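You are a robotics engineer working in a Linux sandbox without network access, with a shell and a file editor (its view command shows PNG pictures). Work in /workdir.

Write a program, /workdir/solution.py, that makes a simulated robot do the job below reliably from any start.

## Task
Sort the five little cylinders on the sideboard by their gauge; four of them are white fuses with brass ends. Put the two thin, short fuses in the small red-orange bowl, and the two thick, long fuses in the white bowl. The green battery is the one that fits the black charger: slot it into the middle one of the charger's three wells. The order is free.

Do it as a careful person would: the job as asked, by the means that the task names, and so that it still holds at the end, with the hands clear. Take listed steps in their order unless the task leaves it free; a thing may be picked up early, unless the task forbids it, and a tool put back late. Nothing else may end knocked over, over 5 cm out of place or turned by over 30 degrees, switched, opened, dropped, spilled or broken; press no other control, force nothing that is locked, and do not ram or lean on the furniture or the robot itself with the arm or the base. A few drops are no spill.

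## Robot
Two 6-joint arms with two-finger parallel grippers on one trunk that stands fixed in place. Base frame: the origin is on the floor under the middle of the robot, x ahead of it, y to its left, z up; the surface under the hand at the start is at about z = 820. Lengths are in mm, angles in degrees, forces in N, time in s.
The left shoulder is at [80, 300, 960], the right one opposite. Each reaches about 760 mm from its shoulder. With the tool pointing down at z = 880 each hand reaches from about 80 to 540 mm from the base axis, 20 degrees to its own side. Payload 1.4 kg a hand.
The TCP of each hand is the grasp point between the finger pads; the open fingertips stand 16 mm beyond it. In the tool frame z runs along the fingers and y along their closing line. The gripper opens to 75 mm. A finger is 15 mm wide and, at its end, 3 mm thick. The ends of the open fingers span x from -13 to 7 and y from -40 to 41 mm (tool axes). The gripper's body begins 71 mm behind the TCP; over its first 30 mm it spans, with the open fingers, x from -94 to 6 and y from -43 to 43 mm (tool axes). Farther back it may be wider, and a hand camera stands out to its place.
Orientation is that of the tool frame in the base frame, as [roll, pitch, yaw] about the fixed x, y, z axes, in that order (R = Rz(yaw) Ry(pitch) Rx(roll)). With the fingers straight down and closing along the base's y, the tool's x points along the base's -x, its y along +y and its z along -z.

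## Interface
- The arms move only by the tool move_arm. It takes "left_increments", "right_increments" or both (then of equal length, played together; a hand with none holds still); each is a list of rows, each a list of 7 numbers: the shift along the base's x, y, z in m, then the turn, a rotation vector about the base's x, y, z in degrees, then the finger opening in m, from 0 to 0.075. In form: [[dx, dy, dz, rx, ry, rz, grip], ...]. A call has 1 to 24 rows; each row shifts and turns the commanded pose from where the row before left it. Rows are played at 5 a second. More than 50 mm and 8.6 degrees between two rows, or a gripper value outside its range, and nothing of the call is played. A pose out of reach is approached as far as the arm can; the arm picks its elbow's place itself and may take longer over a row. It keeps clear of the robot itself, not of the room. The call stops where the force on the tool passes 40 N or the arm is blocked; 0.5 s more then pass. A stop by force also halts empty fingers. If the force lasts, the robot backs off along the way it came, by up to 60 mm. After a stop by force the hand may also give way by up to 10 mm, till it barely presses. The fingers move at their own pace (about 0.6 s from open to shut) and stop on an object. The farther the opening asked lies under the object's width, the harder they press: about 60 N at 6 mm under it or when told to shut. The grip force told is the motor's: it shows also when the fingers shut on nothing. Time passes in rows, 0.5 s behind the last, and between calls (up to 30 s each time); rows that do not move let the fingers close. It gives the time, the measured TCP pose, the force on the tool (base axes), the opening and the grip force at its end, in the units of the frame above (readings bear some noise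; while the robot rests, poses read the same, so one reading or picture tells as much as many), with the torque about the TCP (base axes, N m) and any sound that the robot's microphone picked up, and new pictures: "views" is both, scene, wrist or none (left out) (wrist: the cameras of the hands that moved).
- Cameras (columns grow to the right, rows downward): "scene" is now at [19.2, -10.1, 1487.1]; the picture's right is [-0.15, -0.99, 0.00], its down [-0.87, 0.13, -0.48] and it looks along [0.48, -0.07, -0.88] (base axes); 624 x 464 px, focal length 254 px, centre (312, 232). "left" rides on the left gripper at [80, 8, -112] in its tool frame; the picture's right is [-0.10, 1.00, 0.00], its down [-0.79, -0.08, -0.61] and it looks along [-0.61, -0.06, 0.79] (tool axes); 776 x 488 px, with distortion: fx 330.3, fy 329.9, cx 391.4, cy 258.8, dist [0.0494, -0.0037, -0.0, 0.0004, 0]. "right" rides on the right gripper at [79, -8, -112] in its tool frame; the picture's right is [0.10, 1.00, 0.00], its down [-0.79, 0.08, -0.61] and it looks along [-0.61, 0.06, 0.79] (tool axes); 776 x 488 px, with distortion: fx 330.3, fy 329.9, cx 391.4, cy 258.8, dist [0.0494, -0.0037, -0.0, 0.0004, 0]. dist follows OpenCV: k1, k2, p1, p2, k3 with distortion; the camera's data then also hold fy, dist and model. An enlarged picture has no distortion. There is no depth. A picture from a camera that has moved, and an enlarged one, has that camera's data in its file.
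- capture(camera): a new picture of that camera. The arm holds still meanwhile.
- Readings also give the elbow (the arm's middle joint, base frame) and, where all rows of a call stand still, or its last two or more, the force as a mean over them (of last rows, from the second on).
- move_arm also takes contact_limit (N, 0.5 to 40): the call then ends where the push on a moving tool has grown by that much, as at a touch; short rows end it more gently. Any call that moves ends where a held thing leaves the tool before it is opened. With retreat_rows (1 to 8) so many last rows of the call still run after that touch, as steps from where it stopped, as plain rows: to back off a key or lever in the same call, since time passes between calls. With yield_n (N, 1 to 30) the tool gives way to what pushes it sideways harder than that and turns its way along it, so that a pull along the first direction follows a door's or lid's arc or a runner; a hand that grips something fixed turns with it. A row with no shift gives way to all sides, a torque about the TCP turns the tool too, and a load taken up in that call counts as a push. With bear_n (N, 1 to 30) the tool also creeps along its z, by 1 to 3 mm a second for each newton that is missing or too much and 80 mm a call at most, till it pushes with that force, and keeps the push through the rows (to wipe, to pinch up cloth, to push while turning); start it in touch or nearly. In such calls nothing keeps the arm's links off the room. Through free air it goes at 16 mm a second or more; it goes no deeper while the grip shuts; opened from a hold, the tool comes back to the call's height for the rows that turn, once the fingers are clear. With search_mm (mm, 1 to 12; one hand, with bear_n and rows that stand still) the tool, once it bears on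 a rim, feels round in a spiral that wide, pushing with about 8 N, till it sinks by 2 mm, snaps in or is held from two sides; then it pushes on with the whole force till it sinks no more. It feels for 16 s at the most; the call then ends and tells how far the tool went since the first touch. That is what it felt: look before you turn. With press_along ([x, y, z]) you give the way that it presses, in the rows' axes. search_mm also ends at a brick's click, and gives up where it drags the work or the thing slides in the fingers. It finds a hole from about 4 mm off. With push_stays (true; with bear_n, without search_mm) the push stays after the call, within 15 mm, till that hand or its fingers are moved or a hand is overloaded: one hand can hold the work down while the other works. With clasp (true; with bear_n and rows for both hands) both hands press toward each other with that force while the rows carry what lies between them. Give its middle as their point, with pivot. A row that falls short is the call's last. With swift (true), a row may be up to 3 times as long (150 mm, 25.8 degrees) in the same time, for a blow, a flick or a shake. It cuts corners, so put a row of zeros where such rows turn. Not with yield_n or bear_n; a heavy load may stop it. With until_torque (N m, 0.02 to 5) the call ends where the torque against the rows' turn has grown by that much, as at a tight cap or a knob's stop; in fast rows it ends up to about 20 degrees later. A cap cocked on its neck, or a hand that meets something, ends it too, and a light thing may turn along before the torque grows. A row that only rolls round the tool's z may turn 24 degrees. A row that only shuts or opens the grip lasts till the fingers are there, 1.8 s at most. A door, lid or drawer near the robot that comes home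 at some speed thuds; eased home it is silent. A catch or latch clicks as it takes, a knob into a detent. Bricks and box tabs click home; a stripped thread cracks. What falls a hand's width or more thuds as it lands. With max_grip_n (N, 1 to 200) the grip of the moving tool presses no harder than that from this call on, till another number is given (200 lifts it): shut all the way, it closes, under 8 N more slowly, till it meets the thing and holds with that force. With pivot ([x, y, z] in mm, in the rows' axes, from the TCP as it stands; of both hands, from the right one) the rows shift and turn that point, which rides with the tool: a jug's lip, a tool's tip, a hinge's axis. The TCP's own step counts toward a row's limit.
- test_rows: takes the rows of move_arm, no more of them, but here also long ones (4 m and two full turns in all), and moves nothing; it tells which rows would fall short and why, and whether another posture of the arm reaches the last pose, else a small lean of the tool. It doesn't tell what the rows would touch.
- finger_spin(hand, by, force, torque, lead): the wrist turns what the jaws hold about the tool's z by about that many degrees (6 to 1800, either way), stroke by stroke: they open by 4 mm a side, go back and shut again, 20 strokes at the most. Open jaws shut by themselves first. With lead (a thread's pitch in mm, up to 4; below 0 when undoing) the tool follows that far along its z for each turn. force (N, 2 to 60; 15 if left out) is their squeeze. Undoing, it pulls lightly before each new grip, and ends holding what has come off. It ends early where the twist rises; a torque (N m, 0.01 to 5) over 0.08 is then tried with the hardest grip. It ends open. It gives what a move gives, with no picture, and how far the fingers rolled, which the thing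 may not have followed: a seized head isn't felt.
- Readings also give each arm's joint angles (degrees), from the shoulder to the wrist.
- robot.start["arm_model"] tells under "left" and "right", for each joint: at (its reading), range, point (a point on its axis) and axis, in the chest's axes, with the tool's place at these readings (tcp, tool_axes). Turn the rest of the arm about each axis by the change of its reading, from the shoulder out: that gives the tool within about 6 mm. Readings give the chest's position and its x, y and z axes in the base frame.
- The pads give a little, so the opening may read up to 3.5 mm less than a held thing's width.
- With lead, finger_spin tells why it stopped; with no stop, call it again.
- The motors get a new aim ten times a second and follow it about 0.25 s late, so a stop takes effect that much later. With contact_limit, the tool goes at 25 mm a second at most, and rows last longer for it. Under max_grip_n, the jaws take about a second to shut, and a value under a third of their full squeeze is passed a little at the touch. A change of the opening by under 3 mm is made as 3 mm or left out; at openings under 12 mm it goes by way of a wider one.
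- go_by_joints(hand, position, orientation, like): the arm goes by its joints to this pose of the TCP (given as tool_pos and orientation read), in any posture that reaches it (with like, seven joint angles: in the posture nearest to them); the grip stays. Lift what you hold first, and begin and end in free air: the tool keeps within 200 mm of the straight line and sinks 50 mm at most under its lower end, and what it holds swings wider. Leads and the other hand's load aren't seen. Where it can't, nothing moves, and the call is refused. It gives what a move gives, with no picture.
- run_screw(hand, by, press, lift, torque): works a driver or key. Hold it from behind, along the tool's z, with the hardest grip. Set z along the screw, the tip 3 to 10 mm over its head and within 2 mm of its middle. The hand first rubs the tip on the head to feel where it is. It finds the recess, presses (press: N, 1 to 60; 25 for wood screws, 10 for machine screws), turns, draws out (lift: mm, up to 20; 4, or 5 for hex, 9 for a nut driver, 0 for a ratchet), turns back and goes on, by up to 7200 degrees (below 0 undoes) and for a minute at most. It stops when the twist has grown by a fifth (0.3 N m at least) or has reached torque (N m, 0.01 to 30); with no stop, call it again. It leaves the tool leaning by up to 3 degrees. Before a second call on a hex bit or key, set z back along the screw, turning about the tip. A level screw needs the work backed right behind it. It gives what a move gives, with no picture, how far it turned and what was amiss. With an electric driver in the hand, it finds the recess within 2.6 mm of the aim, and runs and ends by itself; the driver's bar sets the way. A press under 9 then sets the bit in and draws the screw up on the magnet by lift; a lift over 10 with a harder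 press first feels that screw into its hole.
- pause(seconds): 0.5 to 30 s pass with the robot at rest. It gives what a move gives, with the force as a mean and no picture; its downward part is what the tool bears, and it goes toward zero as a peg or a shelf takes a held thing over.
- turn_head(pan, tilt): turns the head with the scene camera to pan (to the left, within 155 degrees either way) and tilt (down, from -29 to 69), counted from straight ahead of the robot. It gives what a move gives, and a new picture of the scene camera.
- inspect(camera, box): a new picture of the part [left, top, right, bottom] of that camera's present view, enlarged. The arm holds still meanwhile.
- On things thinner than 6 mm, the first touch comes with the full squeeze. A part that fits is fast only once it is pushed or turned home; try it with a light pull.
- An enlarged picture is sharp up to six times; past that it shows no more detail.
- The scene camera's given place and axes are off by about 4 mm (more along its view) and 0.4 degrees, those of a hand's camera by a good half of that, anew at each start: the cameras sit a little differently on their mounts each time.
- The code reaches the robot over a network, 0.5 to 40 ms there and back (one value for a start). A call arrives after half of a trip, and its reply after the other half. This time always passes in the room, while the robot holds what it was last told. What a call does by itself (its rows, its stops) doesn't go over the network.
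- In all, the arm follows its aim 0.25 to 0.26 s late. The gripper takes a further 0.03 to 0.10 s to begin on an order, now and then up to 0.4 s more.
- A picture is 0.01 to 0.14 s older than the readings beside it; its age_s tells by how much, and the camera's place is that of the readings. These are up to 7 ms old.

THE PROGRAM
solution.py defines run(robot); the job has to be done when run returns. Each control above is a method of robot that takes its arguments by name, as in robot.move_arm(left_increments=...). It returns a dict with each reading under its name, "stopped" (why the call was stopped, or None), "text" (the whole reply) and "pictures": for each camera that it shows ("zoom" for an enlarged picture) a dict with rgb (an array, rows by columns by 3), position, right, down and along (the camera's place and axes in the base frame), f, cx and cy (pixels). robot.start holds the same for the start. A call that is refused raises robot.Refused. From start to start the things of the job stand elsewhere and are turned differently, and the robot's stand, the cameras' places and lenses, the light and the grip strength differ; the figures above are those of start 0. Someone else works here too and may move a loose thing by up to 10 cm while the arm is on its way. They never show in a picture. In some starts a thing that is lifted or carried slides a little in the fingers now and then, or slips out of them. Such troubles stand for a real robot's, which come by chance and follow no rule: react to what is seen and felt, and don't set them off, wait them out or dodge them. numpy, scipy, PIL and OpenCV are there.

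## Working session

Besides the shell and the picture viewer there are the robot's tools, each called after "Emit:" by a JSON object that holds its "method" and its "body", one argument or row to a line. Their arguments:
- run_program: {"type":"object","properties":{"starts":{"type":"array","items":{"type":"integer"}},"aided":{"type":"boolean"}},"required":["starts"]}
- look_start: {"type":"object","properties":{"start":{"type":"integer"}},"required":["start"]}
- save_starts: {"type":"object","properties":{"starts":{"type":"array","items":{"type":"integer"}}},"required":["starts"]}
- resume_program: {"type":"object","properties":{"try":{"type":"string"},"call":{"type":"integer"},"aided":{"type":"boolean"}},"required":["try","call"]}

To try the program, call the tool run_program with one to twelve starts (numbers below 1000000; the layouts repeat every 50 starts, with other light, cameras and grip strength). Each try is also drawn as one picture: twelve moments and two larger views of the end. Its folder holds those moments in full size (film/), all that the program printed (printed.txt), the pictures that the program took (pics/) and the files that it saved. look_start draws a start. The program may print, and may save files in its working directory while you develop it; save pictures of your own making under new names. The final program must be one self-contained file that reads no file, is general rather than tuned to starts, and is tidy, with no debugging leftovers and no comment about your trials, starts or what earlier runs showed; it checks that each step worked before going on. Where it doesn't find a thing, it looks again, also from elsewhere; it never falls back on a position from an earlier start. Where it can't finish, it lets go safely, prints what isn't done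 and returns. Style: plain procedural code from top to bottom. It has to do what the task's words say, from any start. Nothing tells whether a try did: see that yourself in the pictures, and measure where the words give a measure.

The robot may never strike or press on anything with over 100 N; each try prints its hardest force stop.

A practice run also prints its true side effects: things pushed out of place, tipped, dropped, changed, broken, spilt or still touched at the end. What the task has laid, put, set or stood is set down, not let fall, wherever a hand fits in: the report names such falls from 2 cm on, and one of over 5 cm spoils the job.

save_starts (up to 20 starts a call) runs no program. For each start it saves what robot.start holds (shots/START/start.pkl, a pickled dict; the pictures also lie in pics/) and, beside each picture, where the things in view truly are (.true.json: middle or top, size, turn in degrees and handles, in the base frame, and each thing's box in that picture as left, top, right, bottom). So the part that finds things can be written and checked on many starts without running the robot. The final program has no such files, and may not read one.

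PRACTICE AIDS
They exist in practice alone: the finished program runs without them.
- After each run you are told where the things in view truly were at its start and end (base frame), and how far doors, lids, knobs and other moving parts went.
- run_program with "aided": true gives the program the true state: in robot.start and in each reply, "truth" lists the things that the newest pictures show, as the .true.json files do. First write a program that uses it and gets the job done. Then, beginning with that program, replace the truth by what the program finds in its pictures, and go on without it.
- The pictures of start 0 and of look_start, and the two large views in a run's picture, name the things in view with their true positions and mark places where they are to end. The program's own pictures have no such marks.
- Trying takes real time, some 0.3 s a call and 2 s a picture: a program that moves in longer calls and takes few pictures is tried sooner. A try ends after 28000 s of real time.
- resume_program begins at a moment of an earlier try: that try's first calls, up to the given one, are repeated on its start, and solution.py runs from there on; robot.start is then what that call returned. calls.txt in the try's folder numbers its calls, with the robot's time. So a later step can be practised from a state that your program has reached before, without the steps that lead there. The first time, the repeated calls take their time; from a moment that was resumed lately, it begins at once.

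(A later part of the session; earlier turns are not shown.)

```bash
cd /workdir && cat src/e_move.py
```

```text
# ---------------------------------------------------------------- moving

class Trouble(Exception):
    """A step cannot go on as planned."""


def order(arm, rows, **options):
    reply = arm['robot'].move_arm(**{arm['hand'] + '_increments': rows}, **options)
    arm['reply'] = reply
    return reply


def pose_of(arm):
    return true_pose(arm['hand'], arm['error'], reading(arm['reply'], arm['hand']))


def width_of(arm):
    return arm['reply'][arm['hand'] + '_gripper_width']


def check_hold(arm):
    if arm['held'] and width_of(arm) < 2 * TUBES[arm['held']['kind']][0] - 5.5:
        name, arm['held'] = NAMES[arm['held']['kind']], None
        raise Trouble(f'the {name} is not in the fingers')


def play(arm, poses, pace=22.0, **options):
    """Lead the commanded pose through poses; tells whether it got to their end."""
    rows = []
    p0, R0 = arm['command']
    for p, R in poses:
        turn = spin_of(R @ R0.T)
        count = int(max(np.linalg.norm(p - p0) / pace, np.linalg.norm(turn) / 6)) + 1
        rows += [[*((p - p0) / count / 1000).tolist(), *(turn / count).tolist(), arm['opening'] / 1000]] * count
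        p0, R0 = p, R
    arm['command'] = p0, R0
    for start in range(0, len(rows), 24):
        reply = order(arm, rows[start:start + 24], **options)
        if reply['stopped'] or 'out of reach' in reply['text']:
            arm['command'] = reading(reply, arm['hand'])[:2]
            check_hold(arm)
            return False
    check_hold(arm)
    return True


def set_jaws(arm, opening):
    arm['opening'] = float(opening)
    order(arm, [[0.0] * 6 + [opening / 1000]] * 3)


def as_read(arm, p, R):
    return forward(arm['hand'], joints_for(arm, p, R))


def step_to(arm, p, R, via=(), **options):
    """Move to a true pose, making up for how far the soft joints now trail their command."""
    (p0, R0), (p1, R1, _) = arm['command'], reading(arm['reply'], arm['hand'])
    lead, twist = p0 - p1, spin_of(R0 @ R1.T)
    lead *= min(1, LEASH / (np.linalg.norm(lead) + 1e-6))
    twist *= min(1, 4 / (np.linalg.norm(twist) + 1e-6))
    poses = [as_read(arm, point, R) for point in (*via, p)]
    return play(arm, [(point + lead, spin(twist) @ axes) for point, axes in poses], **options)


def lowest(arm, R):
    """How far the gripper and what it holds reach under the TCP."""
    points = gripper_points(75)
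    if arm['held']:
        points = np.vstack([points, surface_points(arm['held'])])
    return -(points @ R[2]).min()


def lifted(arm, p, R, rise):
    """The point so much higher, drawn toward the shoulder as far as the arm's reach asks."""
    options = p + rise * UP + np.outer(np.arange(0, 150, 3), unit((shoulder(arm['hand']) - p) * [1, 1, 0]))
    return options[np.argmax(slack(arm, options, R) > 2)]


def aloft(arm, p, R):
    return lifted(arm, p, R, max(CARRY_HEIGHT + lowest(arm, R) - p[2], 0))


def rise(arm):
    """Go straight up until the hand is above everything on the table."""
    p, R = pose_of(arm)
    height = CARRY_HEIGHT + lowest(arm, R) - p[2]
    if height > 8:
        way = [lifted(arm, p, R, h) for h in np.linspace(0, height + 6, int(height / 12) + 2)[1:]]
        step_to(arm, way[-1], R, way[:-1], pace=14.0)


def travel(arm, p, R):
    """Go to a true pose above the things, joint by joint, without dipping on the way."""
    hand = arm['hand']
    for _ in range(3):
        rise(arm)
        start, end = inverse(hand, *arm['command']), joints_for(arm, p, R)
        count = int(max(np.linalg.norm(p - pose_of(arm)[0]) / 17, np.abs(end - start).max() / 4.5)) + 1
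        poses = []
        for q in np.linspace(start, end, count + 1)[1:]:
            point, axes = forward(hand, q + arm['error'][:6])
            poses.append(as_read(arm, aloft(arm, point + arm['error'][6:9], axes), axes))
        if play(arm, poses):
            return
    raise Trouble(f'the {hand} arm does not get to its place')


def park(arm):
    """Take an empty hand out of the head camera's view."""
    p, R = np.array([230.0, -400.0 * SIDE[arm['hand']], 1000.0]), tool_frame(-20.0 * SIDE[arm['hand']], 10.0)
    if np.linalg.norm(pose_of(arm)[0] - p) > 40:
        rise(arm)
        arm['opening'] = 75.0
        travel(arm, p, R)
        arm['command'] = reading(arm['reply'], arm['hand'])[:2]


def sink(arm, p, R, heights):
    """Come down toward a pose in stages; tells how far above it the hand has come to rest."""
    for height in heights:
        above = pose_of(arm)[0][2] - p[2]
        via = [lifted(arm, p, R, h) for h in np.arange(above - 15, height + 5, -15)]
        if not step_to(arm, lifted(arm, p, R, height), R, via, contact_limit=TOUCH):
            break
    return pose_of(arm)[0][2] - p[2]


def pressing(arm):
    """Whether the hand stays behind a command that leads it downward by more than friction explains."""
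    return reading(arm['reply'], arm['hand'])[0][2] - arm['command'][0][2] > LEASH - 1


def touch_down(arm, p, R, tolerance):
    """Come down the last stretch to a pose, or until something bears the hand; tells how far off it is."""
    sink(arm, p, R, [8])
    for _ in range(5):
        if pressing(arm) or arm['reply']['stopped']:
            break
        if sink(arm, p, R, [0]) < tolerance and np.linalg.norm((pose_of(arm)[0] - p)[:2]) < 2:
            break
    offset = pose_of(arm)[0] - p
    return max(offset[2], np.hypot(*offset[:2]))


def centre_over(arm, p, R, tolerance):
    """Correct the hand sideways, at its present height, until it stands over p."""
    for _ in range(5):
        now = pose_of(arm)[0]
        target = lifted(arm, p, R, now[2] - p[2])
        if np.linalg.norm(target - now) < tolerance:
            break
        step_to(arm, target, R)


# ---------------------------------------------------------------- looking

def look(arm):
    reply = order(arm, [[0.0] * 6 + [arm['opening'] / 1000]] * 2, views='wrist')
    check_hold(arm)
    return hand_view(reply['pictures'][arm['hand']], reply, arm['hand'], arm['error'])


def box_around(view, point, half_width):
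    height, width = view['rgb'].shape[:2]
    half = max(half_width * view['f'] / ((point - view['p']) @ view['R'][:, 2]), width / 12)
    half = np.minimum([half, half * height / width], [width / 2, height / 2])
    middle = np.clip(project(view, point), half, [width, height] - half)
    return [int(x) for x in (*(middle - half), *(middle + half))]


def look_closely(arm, view, point, half_width):
    """An enlarged part of a hand's view."""
    reply = arm['robot'].inspect(camera=arm['hand'], box=box_around(view, point, half_width))
    return hand_view(reply['pictures']['zoom'], arm['reply'], arm['hand'], arm['error'])


def find_all(view):
    return find_fuses(view) + find_battery(view) + find_bowls(view) + find_charger(view)


def merge(found):
    things = []
    for t in sorted(found, key=lambda t: -t['score']):
        twin = any(overlap(t, u) or t['kind'] == u['kind'] == 'battery' for u in things)
        if not twin:
            things.append(t)
    return things


def outside_bowls(view, found, things):
    """Those of the found things that are not cylinders seen through the mouth of a bowl."""
    def through_mouth(t, bowl):
        radius, height = BOWLS[bowl['kind']]
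        crossing = on_plane(view, project(view, t['c']), TABLE + height)
        return np.linalg.norm((crossing - bowl['c'])[:2]) < radius

    bowls = [t for t in things if t['kind'] in BOWLS]
    return [t for t in found if t['kind'] not in TUBES or not any(through_mouth(t, bowl) for bowl in bowls)]


def on_charger(view, t, charger):
    """A lying cylinder that is seen against the charger's top lies on it, not on the table."""
    if t['kind'] not in TUBES or standing(t):
        return t
    c = on_plane(view, project(view, t['c']), CHARGER_TOP + TUBES[t['kind']][0])
    return dict(t, c=c) if distance(c - 12 * UP, charger) < 0 else t


def survey(robot, head, wide):
    """Map the table from enlarged parts of the head camera's view; gives the things and the views."""
    parts = [(530, y, 255) for y in (290, -15, -320)]
    if wide:
        parts += [(x, y, 200) for x in (440, 700) for y in (420, 140, -140, -420)]
    views = [view_of(robot.inspect(camera='scene', box=box_around(head, np.array([x, y, TABLE]), half))
                     ['pictures']['zoom']) for x, y, half in parts]
    found = [t for view in views for t in find_all(view)]
    found = outside_bowls(head, found, merge(found))
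    charger = first(merge(found), 'charger')
    if charger:
        found = [on_charger(head, t, charger) for t in found]
        wells = [dict(thing('battery', charger['c'] + UP + y * np.cross(UP, charger['a'])), in_well=True)
                 for y in (0, -WELL_PITCH, WELL_PITCH)]
        wells = [search(view, t, level_shifts(3, 1)) for t in wells for view in views]
        found += [dict(t, score=t['score'] + 1) for t in wells if t['score'] > 0.6]
    return merge(found), views


def free_spots(views, things, leaving):
    """Bare places on the table between the arms, the handiest first."""
    x, y = np.meshgrid(np.arange(280.0, 720, 2), np.arange(-260.0, 260, 2), indexing='ij')
    P = np.stack([x, y, 0 * x + TABLE], -1)
    view = views[1]
    shade = np.log(cv2.GaussianBlur(view['rgb'].astype(np.float32), (0, 0), 1.2) + 20)
    shade = np.stack([sample(shade[..., k], project(view, P)) for k in range(3)], -1)
    busy = (np.hypot(*np.gradient(shade, axis=(0, 1))).max(-1) > 0.06) | ~visible(view, P)
    busy &= distance(P + 7 * UP, leaving) > (28 if standing(leaving) else 14)
    _, labels = cv2.connectedComponents(1 - cv2.dilate(busy.astype(np.uint8), np.ones((3, 3), np.uint8)))
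    charger = first(things, 'charger')
    around = labels[(np.abs(distance(P, charger) - 25) < 10) & (labels > 0)]
    bare = np.pad(labels == np.argmax(np.bincount(around, minlength=2)), 1)
    room = 2 * cv2.distanceTransform(bare.astype(np.uint8), cv2.DIST_L2, 5)[1:-1, 1:-1]
    for t in things:
        if t is not leaving:
            room = np.minimum(room, distance(P + 7 * UP, t) - 5)
    reach = np.maximum(*(np.linalg.norm((P - shoulder(hand))[..., :2], axis=-1) for hand in SIDE))
    merit = np.where(room > 30, np.minimum(room, 58) - 0.2 * np.maximum(reach, 460), -np.inf)
    spots = []
    while np.isfinite(merit.max()) and len(spots) < 6:
        spots.append(P.reshape(-1, 3)[np.argmax(merit)])
        merit[np.linalg.norm(P - spots[-1], axis=-1) < 35] = -np.inf
    return spots


def calibrate(arm, things):
    """Learn the arm's errors from views of the mapped things in varied postures."""
    hand = arm['hand']
    middle = np.mean([t['c'] for t in things if t['kind'] not in BOWLS], 0)
    outward = bearing(middle - shoulder(hand))
    span = np.linalg.norm((middle - shoulder(hand))[:2])
    sightings = []
    for short, swing, tilt, roll in ((70, 0, 12, 0), (40, 0, 12, 75), (80, 30, 25, 0), (110, 0, 45, 0),
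                                     (80, -30, 25, 0), (40, 0, 12, -75), (-10, 0, 32, 0),
                                     (120, 0, 10, 40), (120, 0, 10, -40), (160, 0, 25, 0)):
        if len(sightings) < 7:
            p = shoulder(hand) + max(span - short, 340) * heading(outward)
            R = tool_frame(outward + swing, tilt, roll)
            travel(arm, lifted(arm, p, R, 0), R)
            seen = sighting(look(arm), things)
            if seen:
                sightings.append(seen)
                arm['error'], _ = fit_error(hand, arm['error'], sightings)
    if len(sightings) < 4:
        raise Trouble(f'the {hand} camera does not see the mapped things')
    misfits = fit_error(hand, arm['error'], sightings)[1]
    sightings = [seen for seen, m in zip(sightings, misfits) if m < max(1.3, np.median(misfits) * 1.5)]
    arm['error'], _ = fit_error(hand, arm['error'], sightings)
    arm['calibrated'] = True


def find_again(view, t, span):
    """A mapped thing as a hand's camera sees it close by, within span of where it was."""
    turns = (0,) if t['kind'] in BOWLS or standing(t) else range(-12, 13, 4)
    shifts = level_shifts(span, min(span / 8, 3))
    guess = search(view, t, shifts, turns)
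    guess = refine([view], guess, (5, 5, 1.5, 0.1, 0.1, 5))
    if guess['score'] < 0.45:
        raise Trouble(f"the {NAMES[t['kind']]} is not where it was")
    return guess


def find_in_hand(arm, view):
    """Update where the cylinder sits in the fingers, as it may have slid."""
    p, R = pose_of(arm)
    view = dict(view, clear=view['whole'])
    held = in_base(arm['held'], p, R)
    shifts = np.outer(np.arange(-16, 16.1, 1), held['a'])
    guesses = [search(view, dict(held, a=spin(angle * R[:, 1]) @ held['a']), shifts + rise * np.cross(held['a'], R[:, 1]))
               for angle in (0, -8, 8, -16, 16) for rise in (0, -3, 3)]
    guess = max(guesses, key=lambda t: t['score'] - 0.2 * np.linalg.norm(t['a'] - held['a']))
    guess = refine([view], guess, (2, 1, 2, 1, 3, 1), axes=R)
    if guess['score'] > 0.45:
        arm['held'] = in_tool(guess, p, R)
    return in_base(arm['held'], p, R)


def tubes_in(view, bowl):
    """The cylinders that a hand's view shows in a bowl."""
    radius, height = BOWLS[bowl['kind']]
    mouth = np.zeros_like(view['clear'])
    rim = project(view, bowl['c'] + height * UP + radius * heading(np.arange(0.0, 360, 10)))
    cv2.fillConvexPoly(mouth, cv2.convexHull(np.clip(rim, -5000, 5000).astype(np.int32)), 1)
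    view = dict(view, clear=view['clear'] & mouth)
    found = find_fuses(view, TABLE + 8, (10, 10, 3, 3, 3, 20), 0.38) + find_battery(view, TABLE + 8)
    return [t for t in merge(found) if within(t, bowl)]


def look_down(arm, point):
    """Look at a point on the table from as steeply above as the arm's reach allows."""
    outward = bearing(point - shoulder(arm['hand']))
    for tilt in range(-10, 41, 5):
        R = tool_frame(outward, tilt)
        p = point + 240 * (UP - np.tan(np.radians(tilt + 22)) * heading(outward)) - R @ CAMERA
        if slack(arm, p, R) > 4:
            break
    arm['opening'] = 75.0
    travel(arm, lifted(arm, p, R, 0), R)
    return look(arm)


def look_into(arm, bowl):
    """The cylinders in a bowl, measured from the bowl."""
    view = look_down(arm, bowl['c'])
    bowl = find_again(view, bowl, 15)
    return [dict(t, c=t['c'] - bowl['c']) for t in tubes_in(view, bowl)]


def examine(arm, battery):
    """Tell from above whether the battery stands or lies, and find the plus end of a lying one."""
    floor = battery['c'][2] - (25 if standing(battery) else 7)
    view = look_closely(arm, look_down(arm, battery['c']), battery['c'], 60)
    found = find_battery(view, floor)
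    lying = [t for t in found if not standing(t) and t['score'] > 0.7]
    if not lying:
        if standing(battery):
            return battery
        if not any(standing(t) for t in found):
            raise Trouble('the battery is not where it was')
        return found[0]
    fitted = refine([view], lying[0], (5, 5, 5, 4, 4, 4))
    way = max((1, -1), key=lambda way: nub_contrast(view, fitted['c'], way * fitted['a']))
    return dict(lying[0], a=way * lying[0]['a'])
```

```bash
cd /workdir && cat src/f_job.py; cat mk.sh devtail.py dv.py sb.py st.py
```

```text
# ---------------------------------------------------------------- the job

def viewpoint(arm, point, p, R):
    """A place above the things, at or behind p, from where the hand's camera has the point well in view."""
    p = aloft(arm, p, R)
    while (point - p) @ R[:, 0] > 80 - 0.22 * ((point - p) @ R[:, 2] + 112):
        back = p - 10 * unit(R[:, 2] * [1, 1, 0])
        if slack(arm, back, R) < 3 or np.linalg.norm(back - point) > 230:
            break
        p = back
    return p


def pick(arm, plan):
    """Take a cylinder, aiming by two views of the hand's camera."""
    t, p, R = plan['thing'], plan['p'], plan['R']
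    name = NAMES[t['kind']]
    arm['opening'] = plan['opening']
    travel(arm, viewpoint(arm, t['c'], p, R), R)
    for close in (False, True):
        seen = find_again(look(arm), t, 6 if close else 12)
        if close and standing(t):
            seen['c'] = t['c'] + R[:, 1] * ((seen['c'] - t['c']) @ R[:, 1])
        turn = about(2, 0.0 if standing(t) else bearing(seen['a']) - bearing(t['a']))
        p, R, t = seen['c'] + turn @ (p - t['c']), turn @ R, seen
        if not close:
            travel(arm, aloft(arm, p, R), R)
            if sink(arm, p, R, [38]) > 55:
                raise Trouble(f'something is in the way above the {name}')
    centre_over(arm, p, R, 1.5)
    sink(arm, p, R, [22])
    centre_over(arm, p, R, 1.5)
    if touch_down(arm, p, R, 0.8) > 4:
        raise Trouble(f'the fingers do not get down to the {name}')
    set_jaws(arm, 0)
    arm['origin'] = pose_of(arm)
    arm['held'] = gripped(t, *arm['origin'])
    check_hold(arm)
    rise(arm)


def let_go(arm):
    held, arm['held'] = arm['held'], None
    set_jaws(arm, max(release_opening(held), width_of(arm) + 9))
    rise(arm)


def set_down(arm, p, R, leeway):
    """Lower what is held to its place and let go, provided it got that low."""
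    travel(arm, aloft(arm, p, R), R)
    centre_over(arm, p, R, 2.5)
    sink(arm, p, R, [30])
    if touch_down(arm, p, R, 1.5) > leeway:
        raise Trouble(f"the {NAMES[arm['held']['kind']]} meets something on its way down")
    let_go(arm)


def hover_over_goal(arm, things):
    """Carry what is held above its goal, following the goal if that has been moved; gives the view and the map."""
    for _ in range(4):
        goal = first(things, GOAL[arm['held']['kind']])
        put = put_in_goal(arm, arm['held'], things)
        if put is None:
            raise Trouble(f"the {NAMES[goal['kind']]} is out of reach")
        travel(arm, aloft(arm, put['p'], put['R']), put['R'])
        view = look(arm)
        hide(view, surface_points(find_in_hand(arm, view)))
        if goal['kind'] not in BOWLS:
            return view, things
        try:
            seen = find_again(view, goal, 12)
        except Trouble:
            seen = find_again(view, goal, 120)
        shift = seen['c'] - goal['c']
        things = [dict(t, c=t['c'] + shift) if t is goal or t['kind'] in TUBES and within(t, goal) else t
                  for t in things]
        if np.linalg.norm(shift) < 15:
            return view, things
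    raise Trouble(f"the {NAMES[goal['kind']]} is not seen in a steady place")


def bring_to_bowl(arm, things):
    """Lay the held fuse into its bowl; gives the bowl as last seen."""
    view, things = hover_over_goal(arm, things)
    bowl = first(things, GOAL[arm['held']['kind']])
    inside = max(tubes_in(view, bowl), [t for t in things if t['kind'] in TUBES and within(t, bowl)], key=len)
    put = put_in_goal(arm, arm['held'], [bowl] + inside + [t for t in things if not within(t, bowl)])
    if put is None:
        raise Trouble(f"there is no room in the {NAMES[bowl['kind']]}")
    set_down(arm, put['p'], put['R'], 15)
    return bowl


def bring_to_table(arm, spot, yaw, things):
    put = put_on_table(arm, arm['held'], spot, yaw, things)
    if put:
        travel(arm, aloft(arm, put['p'], put['R']), put['R'])
        find_in_hand(arm, look(arm))
        put = put_on_table(arm, arm['held'], spot, yaw, things)
    if put is None:
        raise Trouble('the free place on the table is out of reach')
    set_down(arm, put['p'], put['R'], 8)


def sight_battery(arm, helper, charger):
    """Measure the held battery against the wells, from the holding hand and from the other one."""
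    p, R = pose_of(arm)
    battery = in_base(arm['held'], p, R)
    views = []
    for one in (arm, helper):
        view = look_closely(one, look(one), charger['c'] + 18 * UP, 62)
        unmasked = view['whole'] if one is arm else view['clear'].copy()
        hide(view, surface_points(battery))
        view, _ = aim_finely(view, [charger], charger['c'], np.repeat([4.0, 0.5], 3), (6, 4, 2, 1))
        views.append(dict(view, clear=unmasked))
    battery = refine(views, battery, (4, 4, 4, 2, 6, 2), (4, 2, 1, 0.7), R)
    arm['held'] = in_tool(battery, p, R)
    return battery


def over_well(arm, charger, closing):
    """The pose that holds the battery upright with its foot in the middle well's mouth."""
    return tool_poses(arm['held']['c'], arm['held']['a'], charger['c'] + 25 * UP, UP, closing)


def feed_in(arm, p, R, depth):
    """Feed the battery from the pose p down into the well, keeping it centred; tells how deep it got."""
    for _ in range(30):
        offset = pose_of(arm)[0] - p
        if offset[2] < 1 - depth or pressing(arm):
            break
        astray = np.hypot(*offset[:2]) > 1.0 and -1 < offset[2] < 4
        step = 0.0 if astray else 3.0 if offset[2] > -4 else 7.0
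        if not step_to(arm, p + max(offset[2] - step, -depth) * UP, R, contact_limit=TOUCH):
            break
    return p[2] - pose_of(arm)[0][2]


def bring_to_charger(arm, helper, things):
    _, things = hover_over_goal(arm, things)
    charger = first(things, 'charger')
    R = pose_of(arm)[1]
    closing = unit(R[:, 1] * [1, 1, 0])
    outward = bearing(R[:, 2]) - 60 * SIDE[arm['hand']]
    R = tool_frame(outward, 28.0)
    helper['opening'] = 75.0
    travel(helper, lifted(helper, charger['c'] - 170 * heading(outward), R, 125), R)
    for _ in range(3):
        for height in (20, 7):
            p, R = over_well(arm, charger, closing)
            sink(arm, p, R, [height + 10, height])
            centre_over(arm, p, R, 1.0)
            sight_battery(arm, helper, charger)
        put = put_in_goal(arm, arm['held'], things)
        if put is None:
            raise Trouble('the battery has slid too far in the fingers')
        p, R = over_well(arm, charger, closing)
        centre_over(arm, p, R, 0.7)
        if feed_in(arm, p, R, charger['c'][2] + 25 - put['thing']['c'][2]) > 11:
            let_go(arm)
            return
        rise(arm)
    raise Trouble('the battery does not go into the well')


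def choose(arms, loose, things, views):
    """The handiest next step: straight to the goal, by way of a free spot, or so with twisted jaws."""
    def cost(plan):
        return plan['cost'] - 4 * (plan['thing']['kind'] == 'battery')

    loose = [t for t in loose if first(things, GOAL[t['kind']])]
    plans = [plan for plan in (direct_plan(arms, t, things) for t in loose) if plan]
    for twists, fair in (((0,), 9), ((-45, -30, -15, 15, 30, 45), 25)):
        if min(map(cost, plans), default=np.inf) > fair:
            relays = (relay_plan(arms, t, things, free_spots(views, things, t), twists) for t in loose)
            plans += [plan for plan in relays if plan]
    return min(plans, key=cost, default=None)


def nearest(arms, point):
    """The arm for looking at a point, with the other one out of its way."""
    near, far = sorted(arms, key=lambda arm: np.linalg.norm(point - shoulder(arm['hand'])))
    park(far)
    return near


def carry_out(arms, plan, things, contents):
    arm, helper = sorted(arms, key=lambda arm: arm['hand'] != plan['hand'])
    t = plan['thing']
    park(helper)
    pick(arm, plan)
    for bowl in things:
        if bowl['kind'] in BOWLS:
            contents[bowl['kind']] = [u for u in contents[bowl['kind']] if not overlap(dict(u, c=u['c'] + bowl['c']), t)]
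    things = [u for u in things if u is not t]
    if plan['relay']:
        bring_to_table(arm, *plan['relay'], things)
    elif t['kind'] == 'battery':
        bring_to_charger(arm, helper, things)
    else:
        bowl = bring_to_bowl(arm, things)
        contents[bowl['kind']] = look_into(nearest(arms, bowl['c']), bowl)


def with_contents(things, contents):
    return things + [dict(t, c=t['c'] + bowl['c']) for bowl in things if bowl['kind'] in BOWLS
                     for t in contents[bowl['kind']]]


def at_goal(t, things):
    goal = first(things, GOAL[t['kind']])
    return goal is not None and within(t, goal) and (t['kind'] != 'battery' or t.get('in_well', False))


def left_to_do(things):
    """The cylinders that are not at their goals, and the kinds that are not seen to be all at theirs."""
    tubes = [t for t in things if t['kind'] in TUBES]
    loose = [t for t in tubes if not at_goal(t, things)]
    done = [t['kind'] for t in tubes if at_goal(t, things)]
    return loose, [kind for kind in WANTED if done.count(kind) < WANTED[kind] or first(loose, kind)]


def stuck(things):
    """Whether work is left while no cylinder is known together with its goal."""
    loose, short = left_to_do(things)
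    return bool(short) and not any(first(things, GOAL[t['kind']]) for t in loose)


def take_stock(robot, head, arms, contents):
    """Map the table; for what is missing look more widely, then into the bowls, then from the hands."""
    things, views = survey(robot, head, False)
    if not all(first(things, goal) for goal in GOAL.values()) or stuck(with_contents(things, contents)):
        things, views = survey(robot, head, True)
    for arm in arms:
        if not arm['calibrated']:
            calibrate(arm, things)
            park(arm)
    for bowl in things:
        if bowl['kind'] in BOWLS and stuck(with_contents(things, contents)):
            contents[bowl['kind']] = look_into(nearest(arms, bowl['c']), bowl)
    for y, x in zip(*grid((300, 100, -100, -300), (470, 640))):
        if stuck(with_contents(things, contents)):
            point = np.array([x, y, TABLE])
            view = look_down(nearest(arms, point), point)
            things = merge(things + [dict(t, score=t['score'] - 1) for t in outside_bowls(view, find_all(view), things)])
    things = with_contents(things, contents)
    battery = first(things, 'battery')
    mishandled = any(plan['thing']['kind'] == 'battery' for arm in arms for plan in arm['failed'])
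    if battery and not battery.get('in_well') and (mishandled or not standing(battery)):
        battery.update(examine(nearest(arms, battery['c']), battery))
    return things, views


def clear_away(arms):
    """Put back whatever is still held and take both hands off the table."""
    for arm in sorted(arms, key=lambda arm: arm['held'] is not None):
        if arm['held']:
            set_down(arm, *arm['origin'], np.inf)
        park(arm)


def run(robot):
    arms = [{'robot': robot, 'hand': hand, 'reply': robot.start, 'command': reading(robot.start, hand)[:2],
             'error': np.zeros(15), 'calibrated': False, 'opening': 75.0, 'held': None, 'failed': []} for hand in SIDE]
    head = view_of(robot.turn_head(pan=0, tilt=52)['pictures']['scene'])
    contents = {kind: [] for kind in BOWLS}
    short, setbacks, idle = list(WANTED), 0, 0
    for _ in range(30):
        plan = None
        try:
            clear_away(arms)
            things, views = take_stock(robot, head, arms, contents)
            loose, short = left_to_do(things)
            if not short or setbacks >= 12:
                break
            plan = choose(arms, loose, things, views)
            idle = 0 if plan else idle + 1
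            if idle == 2:
                break
            if plan:
                carry_out(arms, plan, things, contents)
        except (Trouble, robot.Refused) as trouble:
            print(f'Setback: {trouble}.')
            setbacks += 1
            for arm in arms:
                arm['command'] = reading(arm['reply'], arm['hand'])[:2]
                if plan and plan['hand'] == arm['hand']:
                    arm['failed'].append(plan)
    try:
        clear_away(arms)
    except (Trouble, robot.Refused) as trouble:
        print(f'The hands are not clear: {trouble}.')
    for kind in short:
        print(f'Not done: not every {NAMES[kind]} is seen in the {NAMES[GOAL[kind]]}.')
    if not short:
        print('Done: the fuses are in their bowls and the battery is in the middle well.')
#!/bin/bash
cd /workdir
if [ "$1" = final ]; then cat src/[a-f]_*.py > solution.py; else cat src/[a-f]_*.py devtail.py $1 > solution.py; fi
python3 -c "import ast;ast.parse(open('solution.py').read())" && wc -l solution.py


# ==== development wrapper ====
import pickle as _pickle, traceback as _tb, time as _time
cv2.setNumThreads(1)
_run=run;_L={'calls':[],'notes':[],'out':None}
def _f(x,d=0):
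    if isinstance(x,np.ndarray): return '['+' '.join('%.1f'%v if abs(v)>1 or x.size>3 else '%.2f'%v for v in x.ravel())+']' if x.size<=15 and x.shape!=(3,3) else '~'
    if isinstance(x,(float,np.floating)): return '%.2f'%x
    if isinstance(x,dict):
        if 'kind' in x: return '<%s %s %s %s>'%(x['kind'],_f(x['c']),_f(x['a']),'%.2f'%x['score'] if 'score' in x else '')
        if 'error' in x: return x['hand']
        if 'rgb' in x: return 'view'
        return '{'+' '.join('%s=%s'%(k,_f(v)) for k,v in x.items() if k not in ('R',))+'}'
    if isinstance(x,(list,tuple)): return '('+' '.join(_f(v) for v in x)+')'
    return str(x)
def _say(*a):
    print('%3d'%len(_L['calls']),*[_f(x) for x in a],file=_L['out'],flush=True)
def _wrap(name,before=None,after=None):
    fn=globals().get(name)
    if fn is None: return
    def w(*a,**k):
        if before: _say('>'+name,*before(*a,**k))
        try: r=fn(*a,**k)
        except Trouble as e:
            if not hasattr(e,'said'): e.said=1;_say('!! TROUBLE in',name,str(e))
            raise
        if after:
            x=after(r,*a,**k)
            if len(x): _say(' '+name,*x)
        return r
    globals()[name]=w
def _err(arm,p,R):
    P,Q=pose_of(arm);return P-p,spin_of(Q@R.T)
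def _lead(arm): return 'lead',arm['command'][0]-reading(arm['reply'],arm['hand'])[0],'F',np.array(arm['reply'][arm['hand']+'_force'])
def _keep(tag,*x): _L['notes'].append((len(_L['calls']),tag,x))
def _lite(v): return {k:(None if k in('rgb',) else {} if k=='tints' else cv2.imencode('.png',x)[1] if k in ('clear','whole') else x) for k,x in v.items()}
def _arm(a): return {k:v for k,v in a.items() if k not in('robot','reply')}
_wrap('survey',None,lambda r,*a,**k:(_keep('survey',r[0]),r[0])[1:])
_wrap('calibrate',None,lambda r,arm,*a:(_keep('arm',_arm(arm)),arm['hand'],arm['error'])[1:])
_wrap('examine',None,lambda r,*a:(r,))
_wrap('choose',None,lambda r,*a:(r,))
_wrap('pick',None,lambda r,arm,*a:(arm['held'],width_of(arm)))
_wrap('fit_error',None,lambda r,h,e,s:(np.array(r[1]),) if len(s)>=6 else ())
_wrap('find_again',None,lambda r,v,t,*a,**k:(_keep('again',t,r,v['p'],v['R']),r,'d',r['c']-t['c'])[1:])
_wrap('find_in_hand',lambda arm,*a:(arm['held'],),lambda r,arm,*a:(_keep('inhand',r),arm['held'])[1:])
_wrap('tubes_in',None,lambda r,v,b:(_keep('tubes_in',b,r),[dict(t,c=t['c']-b['c']) for t in r])[1:])
_wrap('sink',None,lambda r,arm,p,R,h,*a,**k:(h,*_err(arm,p,R),*_lead(arm)))
_wrap('feed_in',None,lambda r,arm,p,R,d:(d,r,*_err(arm,p,R),*_lead(arm)))
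_wrap('centre_over',None,lambda r,arm,p,R,*a:_err(arm,p,R))
_wrap('set_down',lambda arm,p,R,*a:(in_base(arm['held'],p,R),R[:,2]))
_wrap('sight_battery',None,lambda r,arm,h,ch,*a,**k:(_keep('battery',r,ch),r,'foot',r['c']-25*r['a']-ch['c'],arm['held'])[1:])
for _n in ('bring_to_bowl','bring_to_table','bring_to_charger','hover_over_goal','look_into','travel','play','look'): _wrap(_n)
class _Spy:
    def __init__(s,robot): s.r=robot;s.start=robot.start;s.Refused=robot.Refused
    def __getattr__(s,name):
        def call(**k):
            r=getattr(s.r,name)(**k)
            e={kk:v for kk,v in r.items() if kk!='pictures'}
            e['pictures']={c:{kk:v for kk,v in p.items() if kk!='rgb'} for c,p in r.get('pictures',{}).items()}
            _L['calls'].append((name,k,e))
            if r.get('stopped') or 'out of reach' in r.get('text',''):
                _say('  STOP',r.get('stopped'),[l[:200] for l in r['text'].split('\n') if 'out of reach' in l])
            snd=[l for l in r.get('text','').split('\n') if 'sound' in l or 'heard' in l]
            if snd: _say('  SOUND',snd)
            return r
        return call
def run(robot):
    _L['out']=open('out.txt','w');_L['calls'].clear();_L['notes'].clear();t0=_time.process_time()
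    try: (globals().get('experiment') or _run)(_Spy(robot))
    except Exception: _say(_tb.format_exc());print('CRASH',_tb.format_exc()[-600:])
    _say('cpu',_time.process_time()-t0)
    _pickle.dump({'calls':_L['calls'],'notes':_L['notes']},open('log.pkl','wb'))
import os,pickle,time,sys,glob,json
def load(*parts): return ''.join(open(f).read() for f in sorted(glob.glob('/workdir/src/[%s]_*.py'%''.join(parts))))
exec(load('abcdef'))
from mont import mont
np.set_printoptions(precision=1,suppress=True,linewidth=200)
def draw(v,things,k=3,crop=None,pad=1.3,reach=1.5,chan=None,size=400):
    im=v['rgb'][...,::-1].copy()
    if chan:
        m=tint(v,chan);im=cv2.cvtColor(((m-m.min())/np.ptp(m)*255).astype(np.uint8),cv2.COLOR_GRAY2BGR)
    im[v['clear']==0]=im[v['clear']==0]//2+np.array([60,0,0],np.uint8)
    if crop is not None:
        P=np.vstack([o[1] for o in outline(v['p'],crop)]);q=project(v,P);c=(q.min(0)+q.max(0))/2;h=np.ptp(q,axis=0).max()/2*pad
        k=size/2/h;o=c-h;W=H=size
    else: o=np.zeros(2);H,W=int(im.shape[0]*k),int(im.shape[1]*k)
    im=cv2.warpAffine(im,np.array([[k,0,-k*o[0]],[0,k,-k*o[1]]]),(W,H),flags=cv2.INTER_CUBIC)
    for t in things:
        for n,P,T,N in outline(v['p'],t):
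            for q in project(v,P):
                if np.abs(q).max()<3000: cv2.circle(im,tuple(int(x) for x in np.round((q-o)*k)),1,(255,0,255),-1)
        if reach:
          for q in edges(v,t,reach)[1]: cv2.circle(im,tuple(int(x) for x in np.round((q-o)*k)),1,(0,255,0),-1)
    return im
def runlog(d):
    d=glob.glob(f'/workdir/runs/{d}*')[0] if not d.startswith('/') else d
    L=pickle.load(open(d+'/log.pkl','rb'));L['dir']=d;return L
def picture(L,n,cam=None):
    name,k,r=L['calls'][n-1]
    cam=cam or list(r['pictures'])[0]
    nums=sorted({int(os.path.basename(f).split('_')[0]) for f in glob.glob(L['dir']+'/pics/*.png')})
    later=sum(1 for c in L['calls'][n-1:] if c[2]['pictures'])
    f=L['dir']+f'/pics/{nums[-later]:03d}_{cam}.png'
    return dict(r['pictures'][cam],rgb=cv2.imread(f)[...,::-1].copy())
def errors(L): return {x[0]['hand']:x[0]['error'] for n,tag,x in L['notes'] if tag=='arm'}
def hview(L,n):
    name,k,r=L['calls'][n-1]
    if name=='inspect':
        h=k['camera']
        if h=='scene': return view_of(picture(L,n))
        r=next(c[2] for c in L['calls'][n-1::-1] if h+'_increments' in c[1])
    else: h=list(r['pictures'])[0]
    return hand_view(picture(L,n),r,h,errors(L).get(h,np.zeros(15)))
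def note(L,tag,n): return [x for m,t,x in L['notes'] if t==tag and m<=n][-1]
from dv import *
def cases(L):
    out=[]
    for n,tag,x in L['notes']:
        if tag=='battery':
            ns=[m for m in range(n-3,n+1) if L['calls'][m-1][0]=='inspect']
            out.append((n,ns,x[0],x[1]))
    return out
def truth(L,n,name):
    for t in L['calls'][n-1][2].get('truth',[]):
        if name in t['name']: return t
if __name__=='__main__':
  ims=[]
  for s,N in ((1,64),(1,70),(2,69),(4,72)):
    L=runlog(f'011_start{s}')
    for n,ns,b,ch in cases(L):
        if n!=N: continue
        for m in ns:
            v=hview(L,m);hide(v,surface_points(b))
            w,_=aim_finely(v,[ch],ch['c'],np.repeat([4.0,0.5],3),(6,4,2,1))
            print(s,m,w['p']-v['p'],spin_of(w['R']@v['R'].T),'%.2f'%likeness(w,ch)[0],truth(L,m,'recharge'))
            w['rgb']=(255*(w['rgb']/255.)**0.6).astype(np.uint8);w['clear']=w['whole']
            ims.append(draw(w,[ch,b],k=0.85,reach=0))
  mont(ims,2)
import re,sys,glob,numpy as np
np.set_printoptions(precision=1,suppress=True)
for d in sorted(glob.glob(f'/workdir/runs/{sys.argv[1]}_*'),key=lambda d:int(d.split('start')[1])):
    out=[];hand=''
    lines=open(d+'/out.txt').read().split('\n');first=False
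    for i,l in enumerate(lines):
        if ' choose {' in l: hand=re.search(r'hand=(\w)',l)[1]+re.search(r'pitch=(-?\d+)',l)[1]
        if ' pick <' in l: first=True
        if '>find_in_hand' in l and first:
            first=False
            g=lambda l:np.array(re.search(r'\[(.*?)\]',l)[1].split(),float)
            e=g(lines[i+1])-g(l);out.append(f"{re.search(r'<(\w+)',l)[1][:4]}.{hand}[{e[0]:.0f} {e[1]:.0f} {e[2]:.1f}]{lines[i+1][-4:-1]}")
    print(d.split('start')[1],' '.join(out))
```

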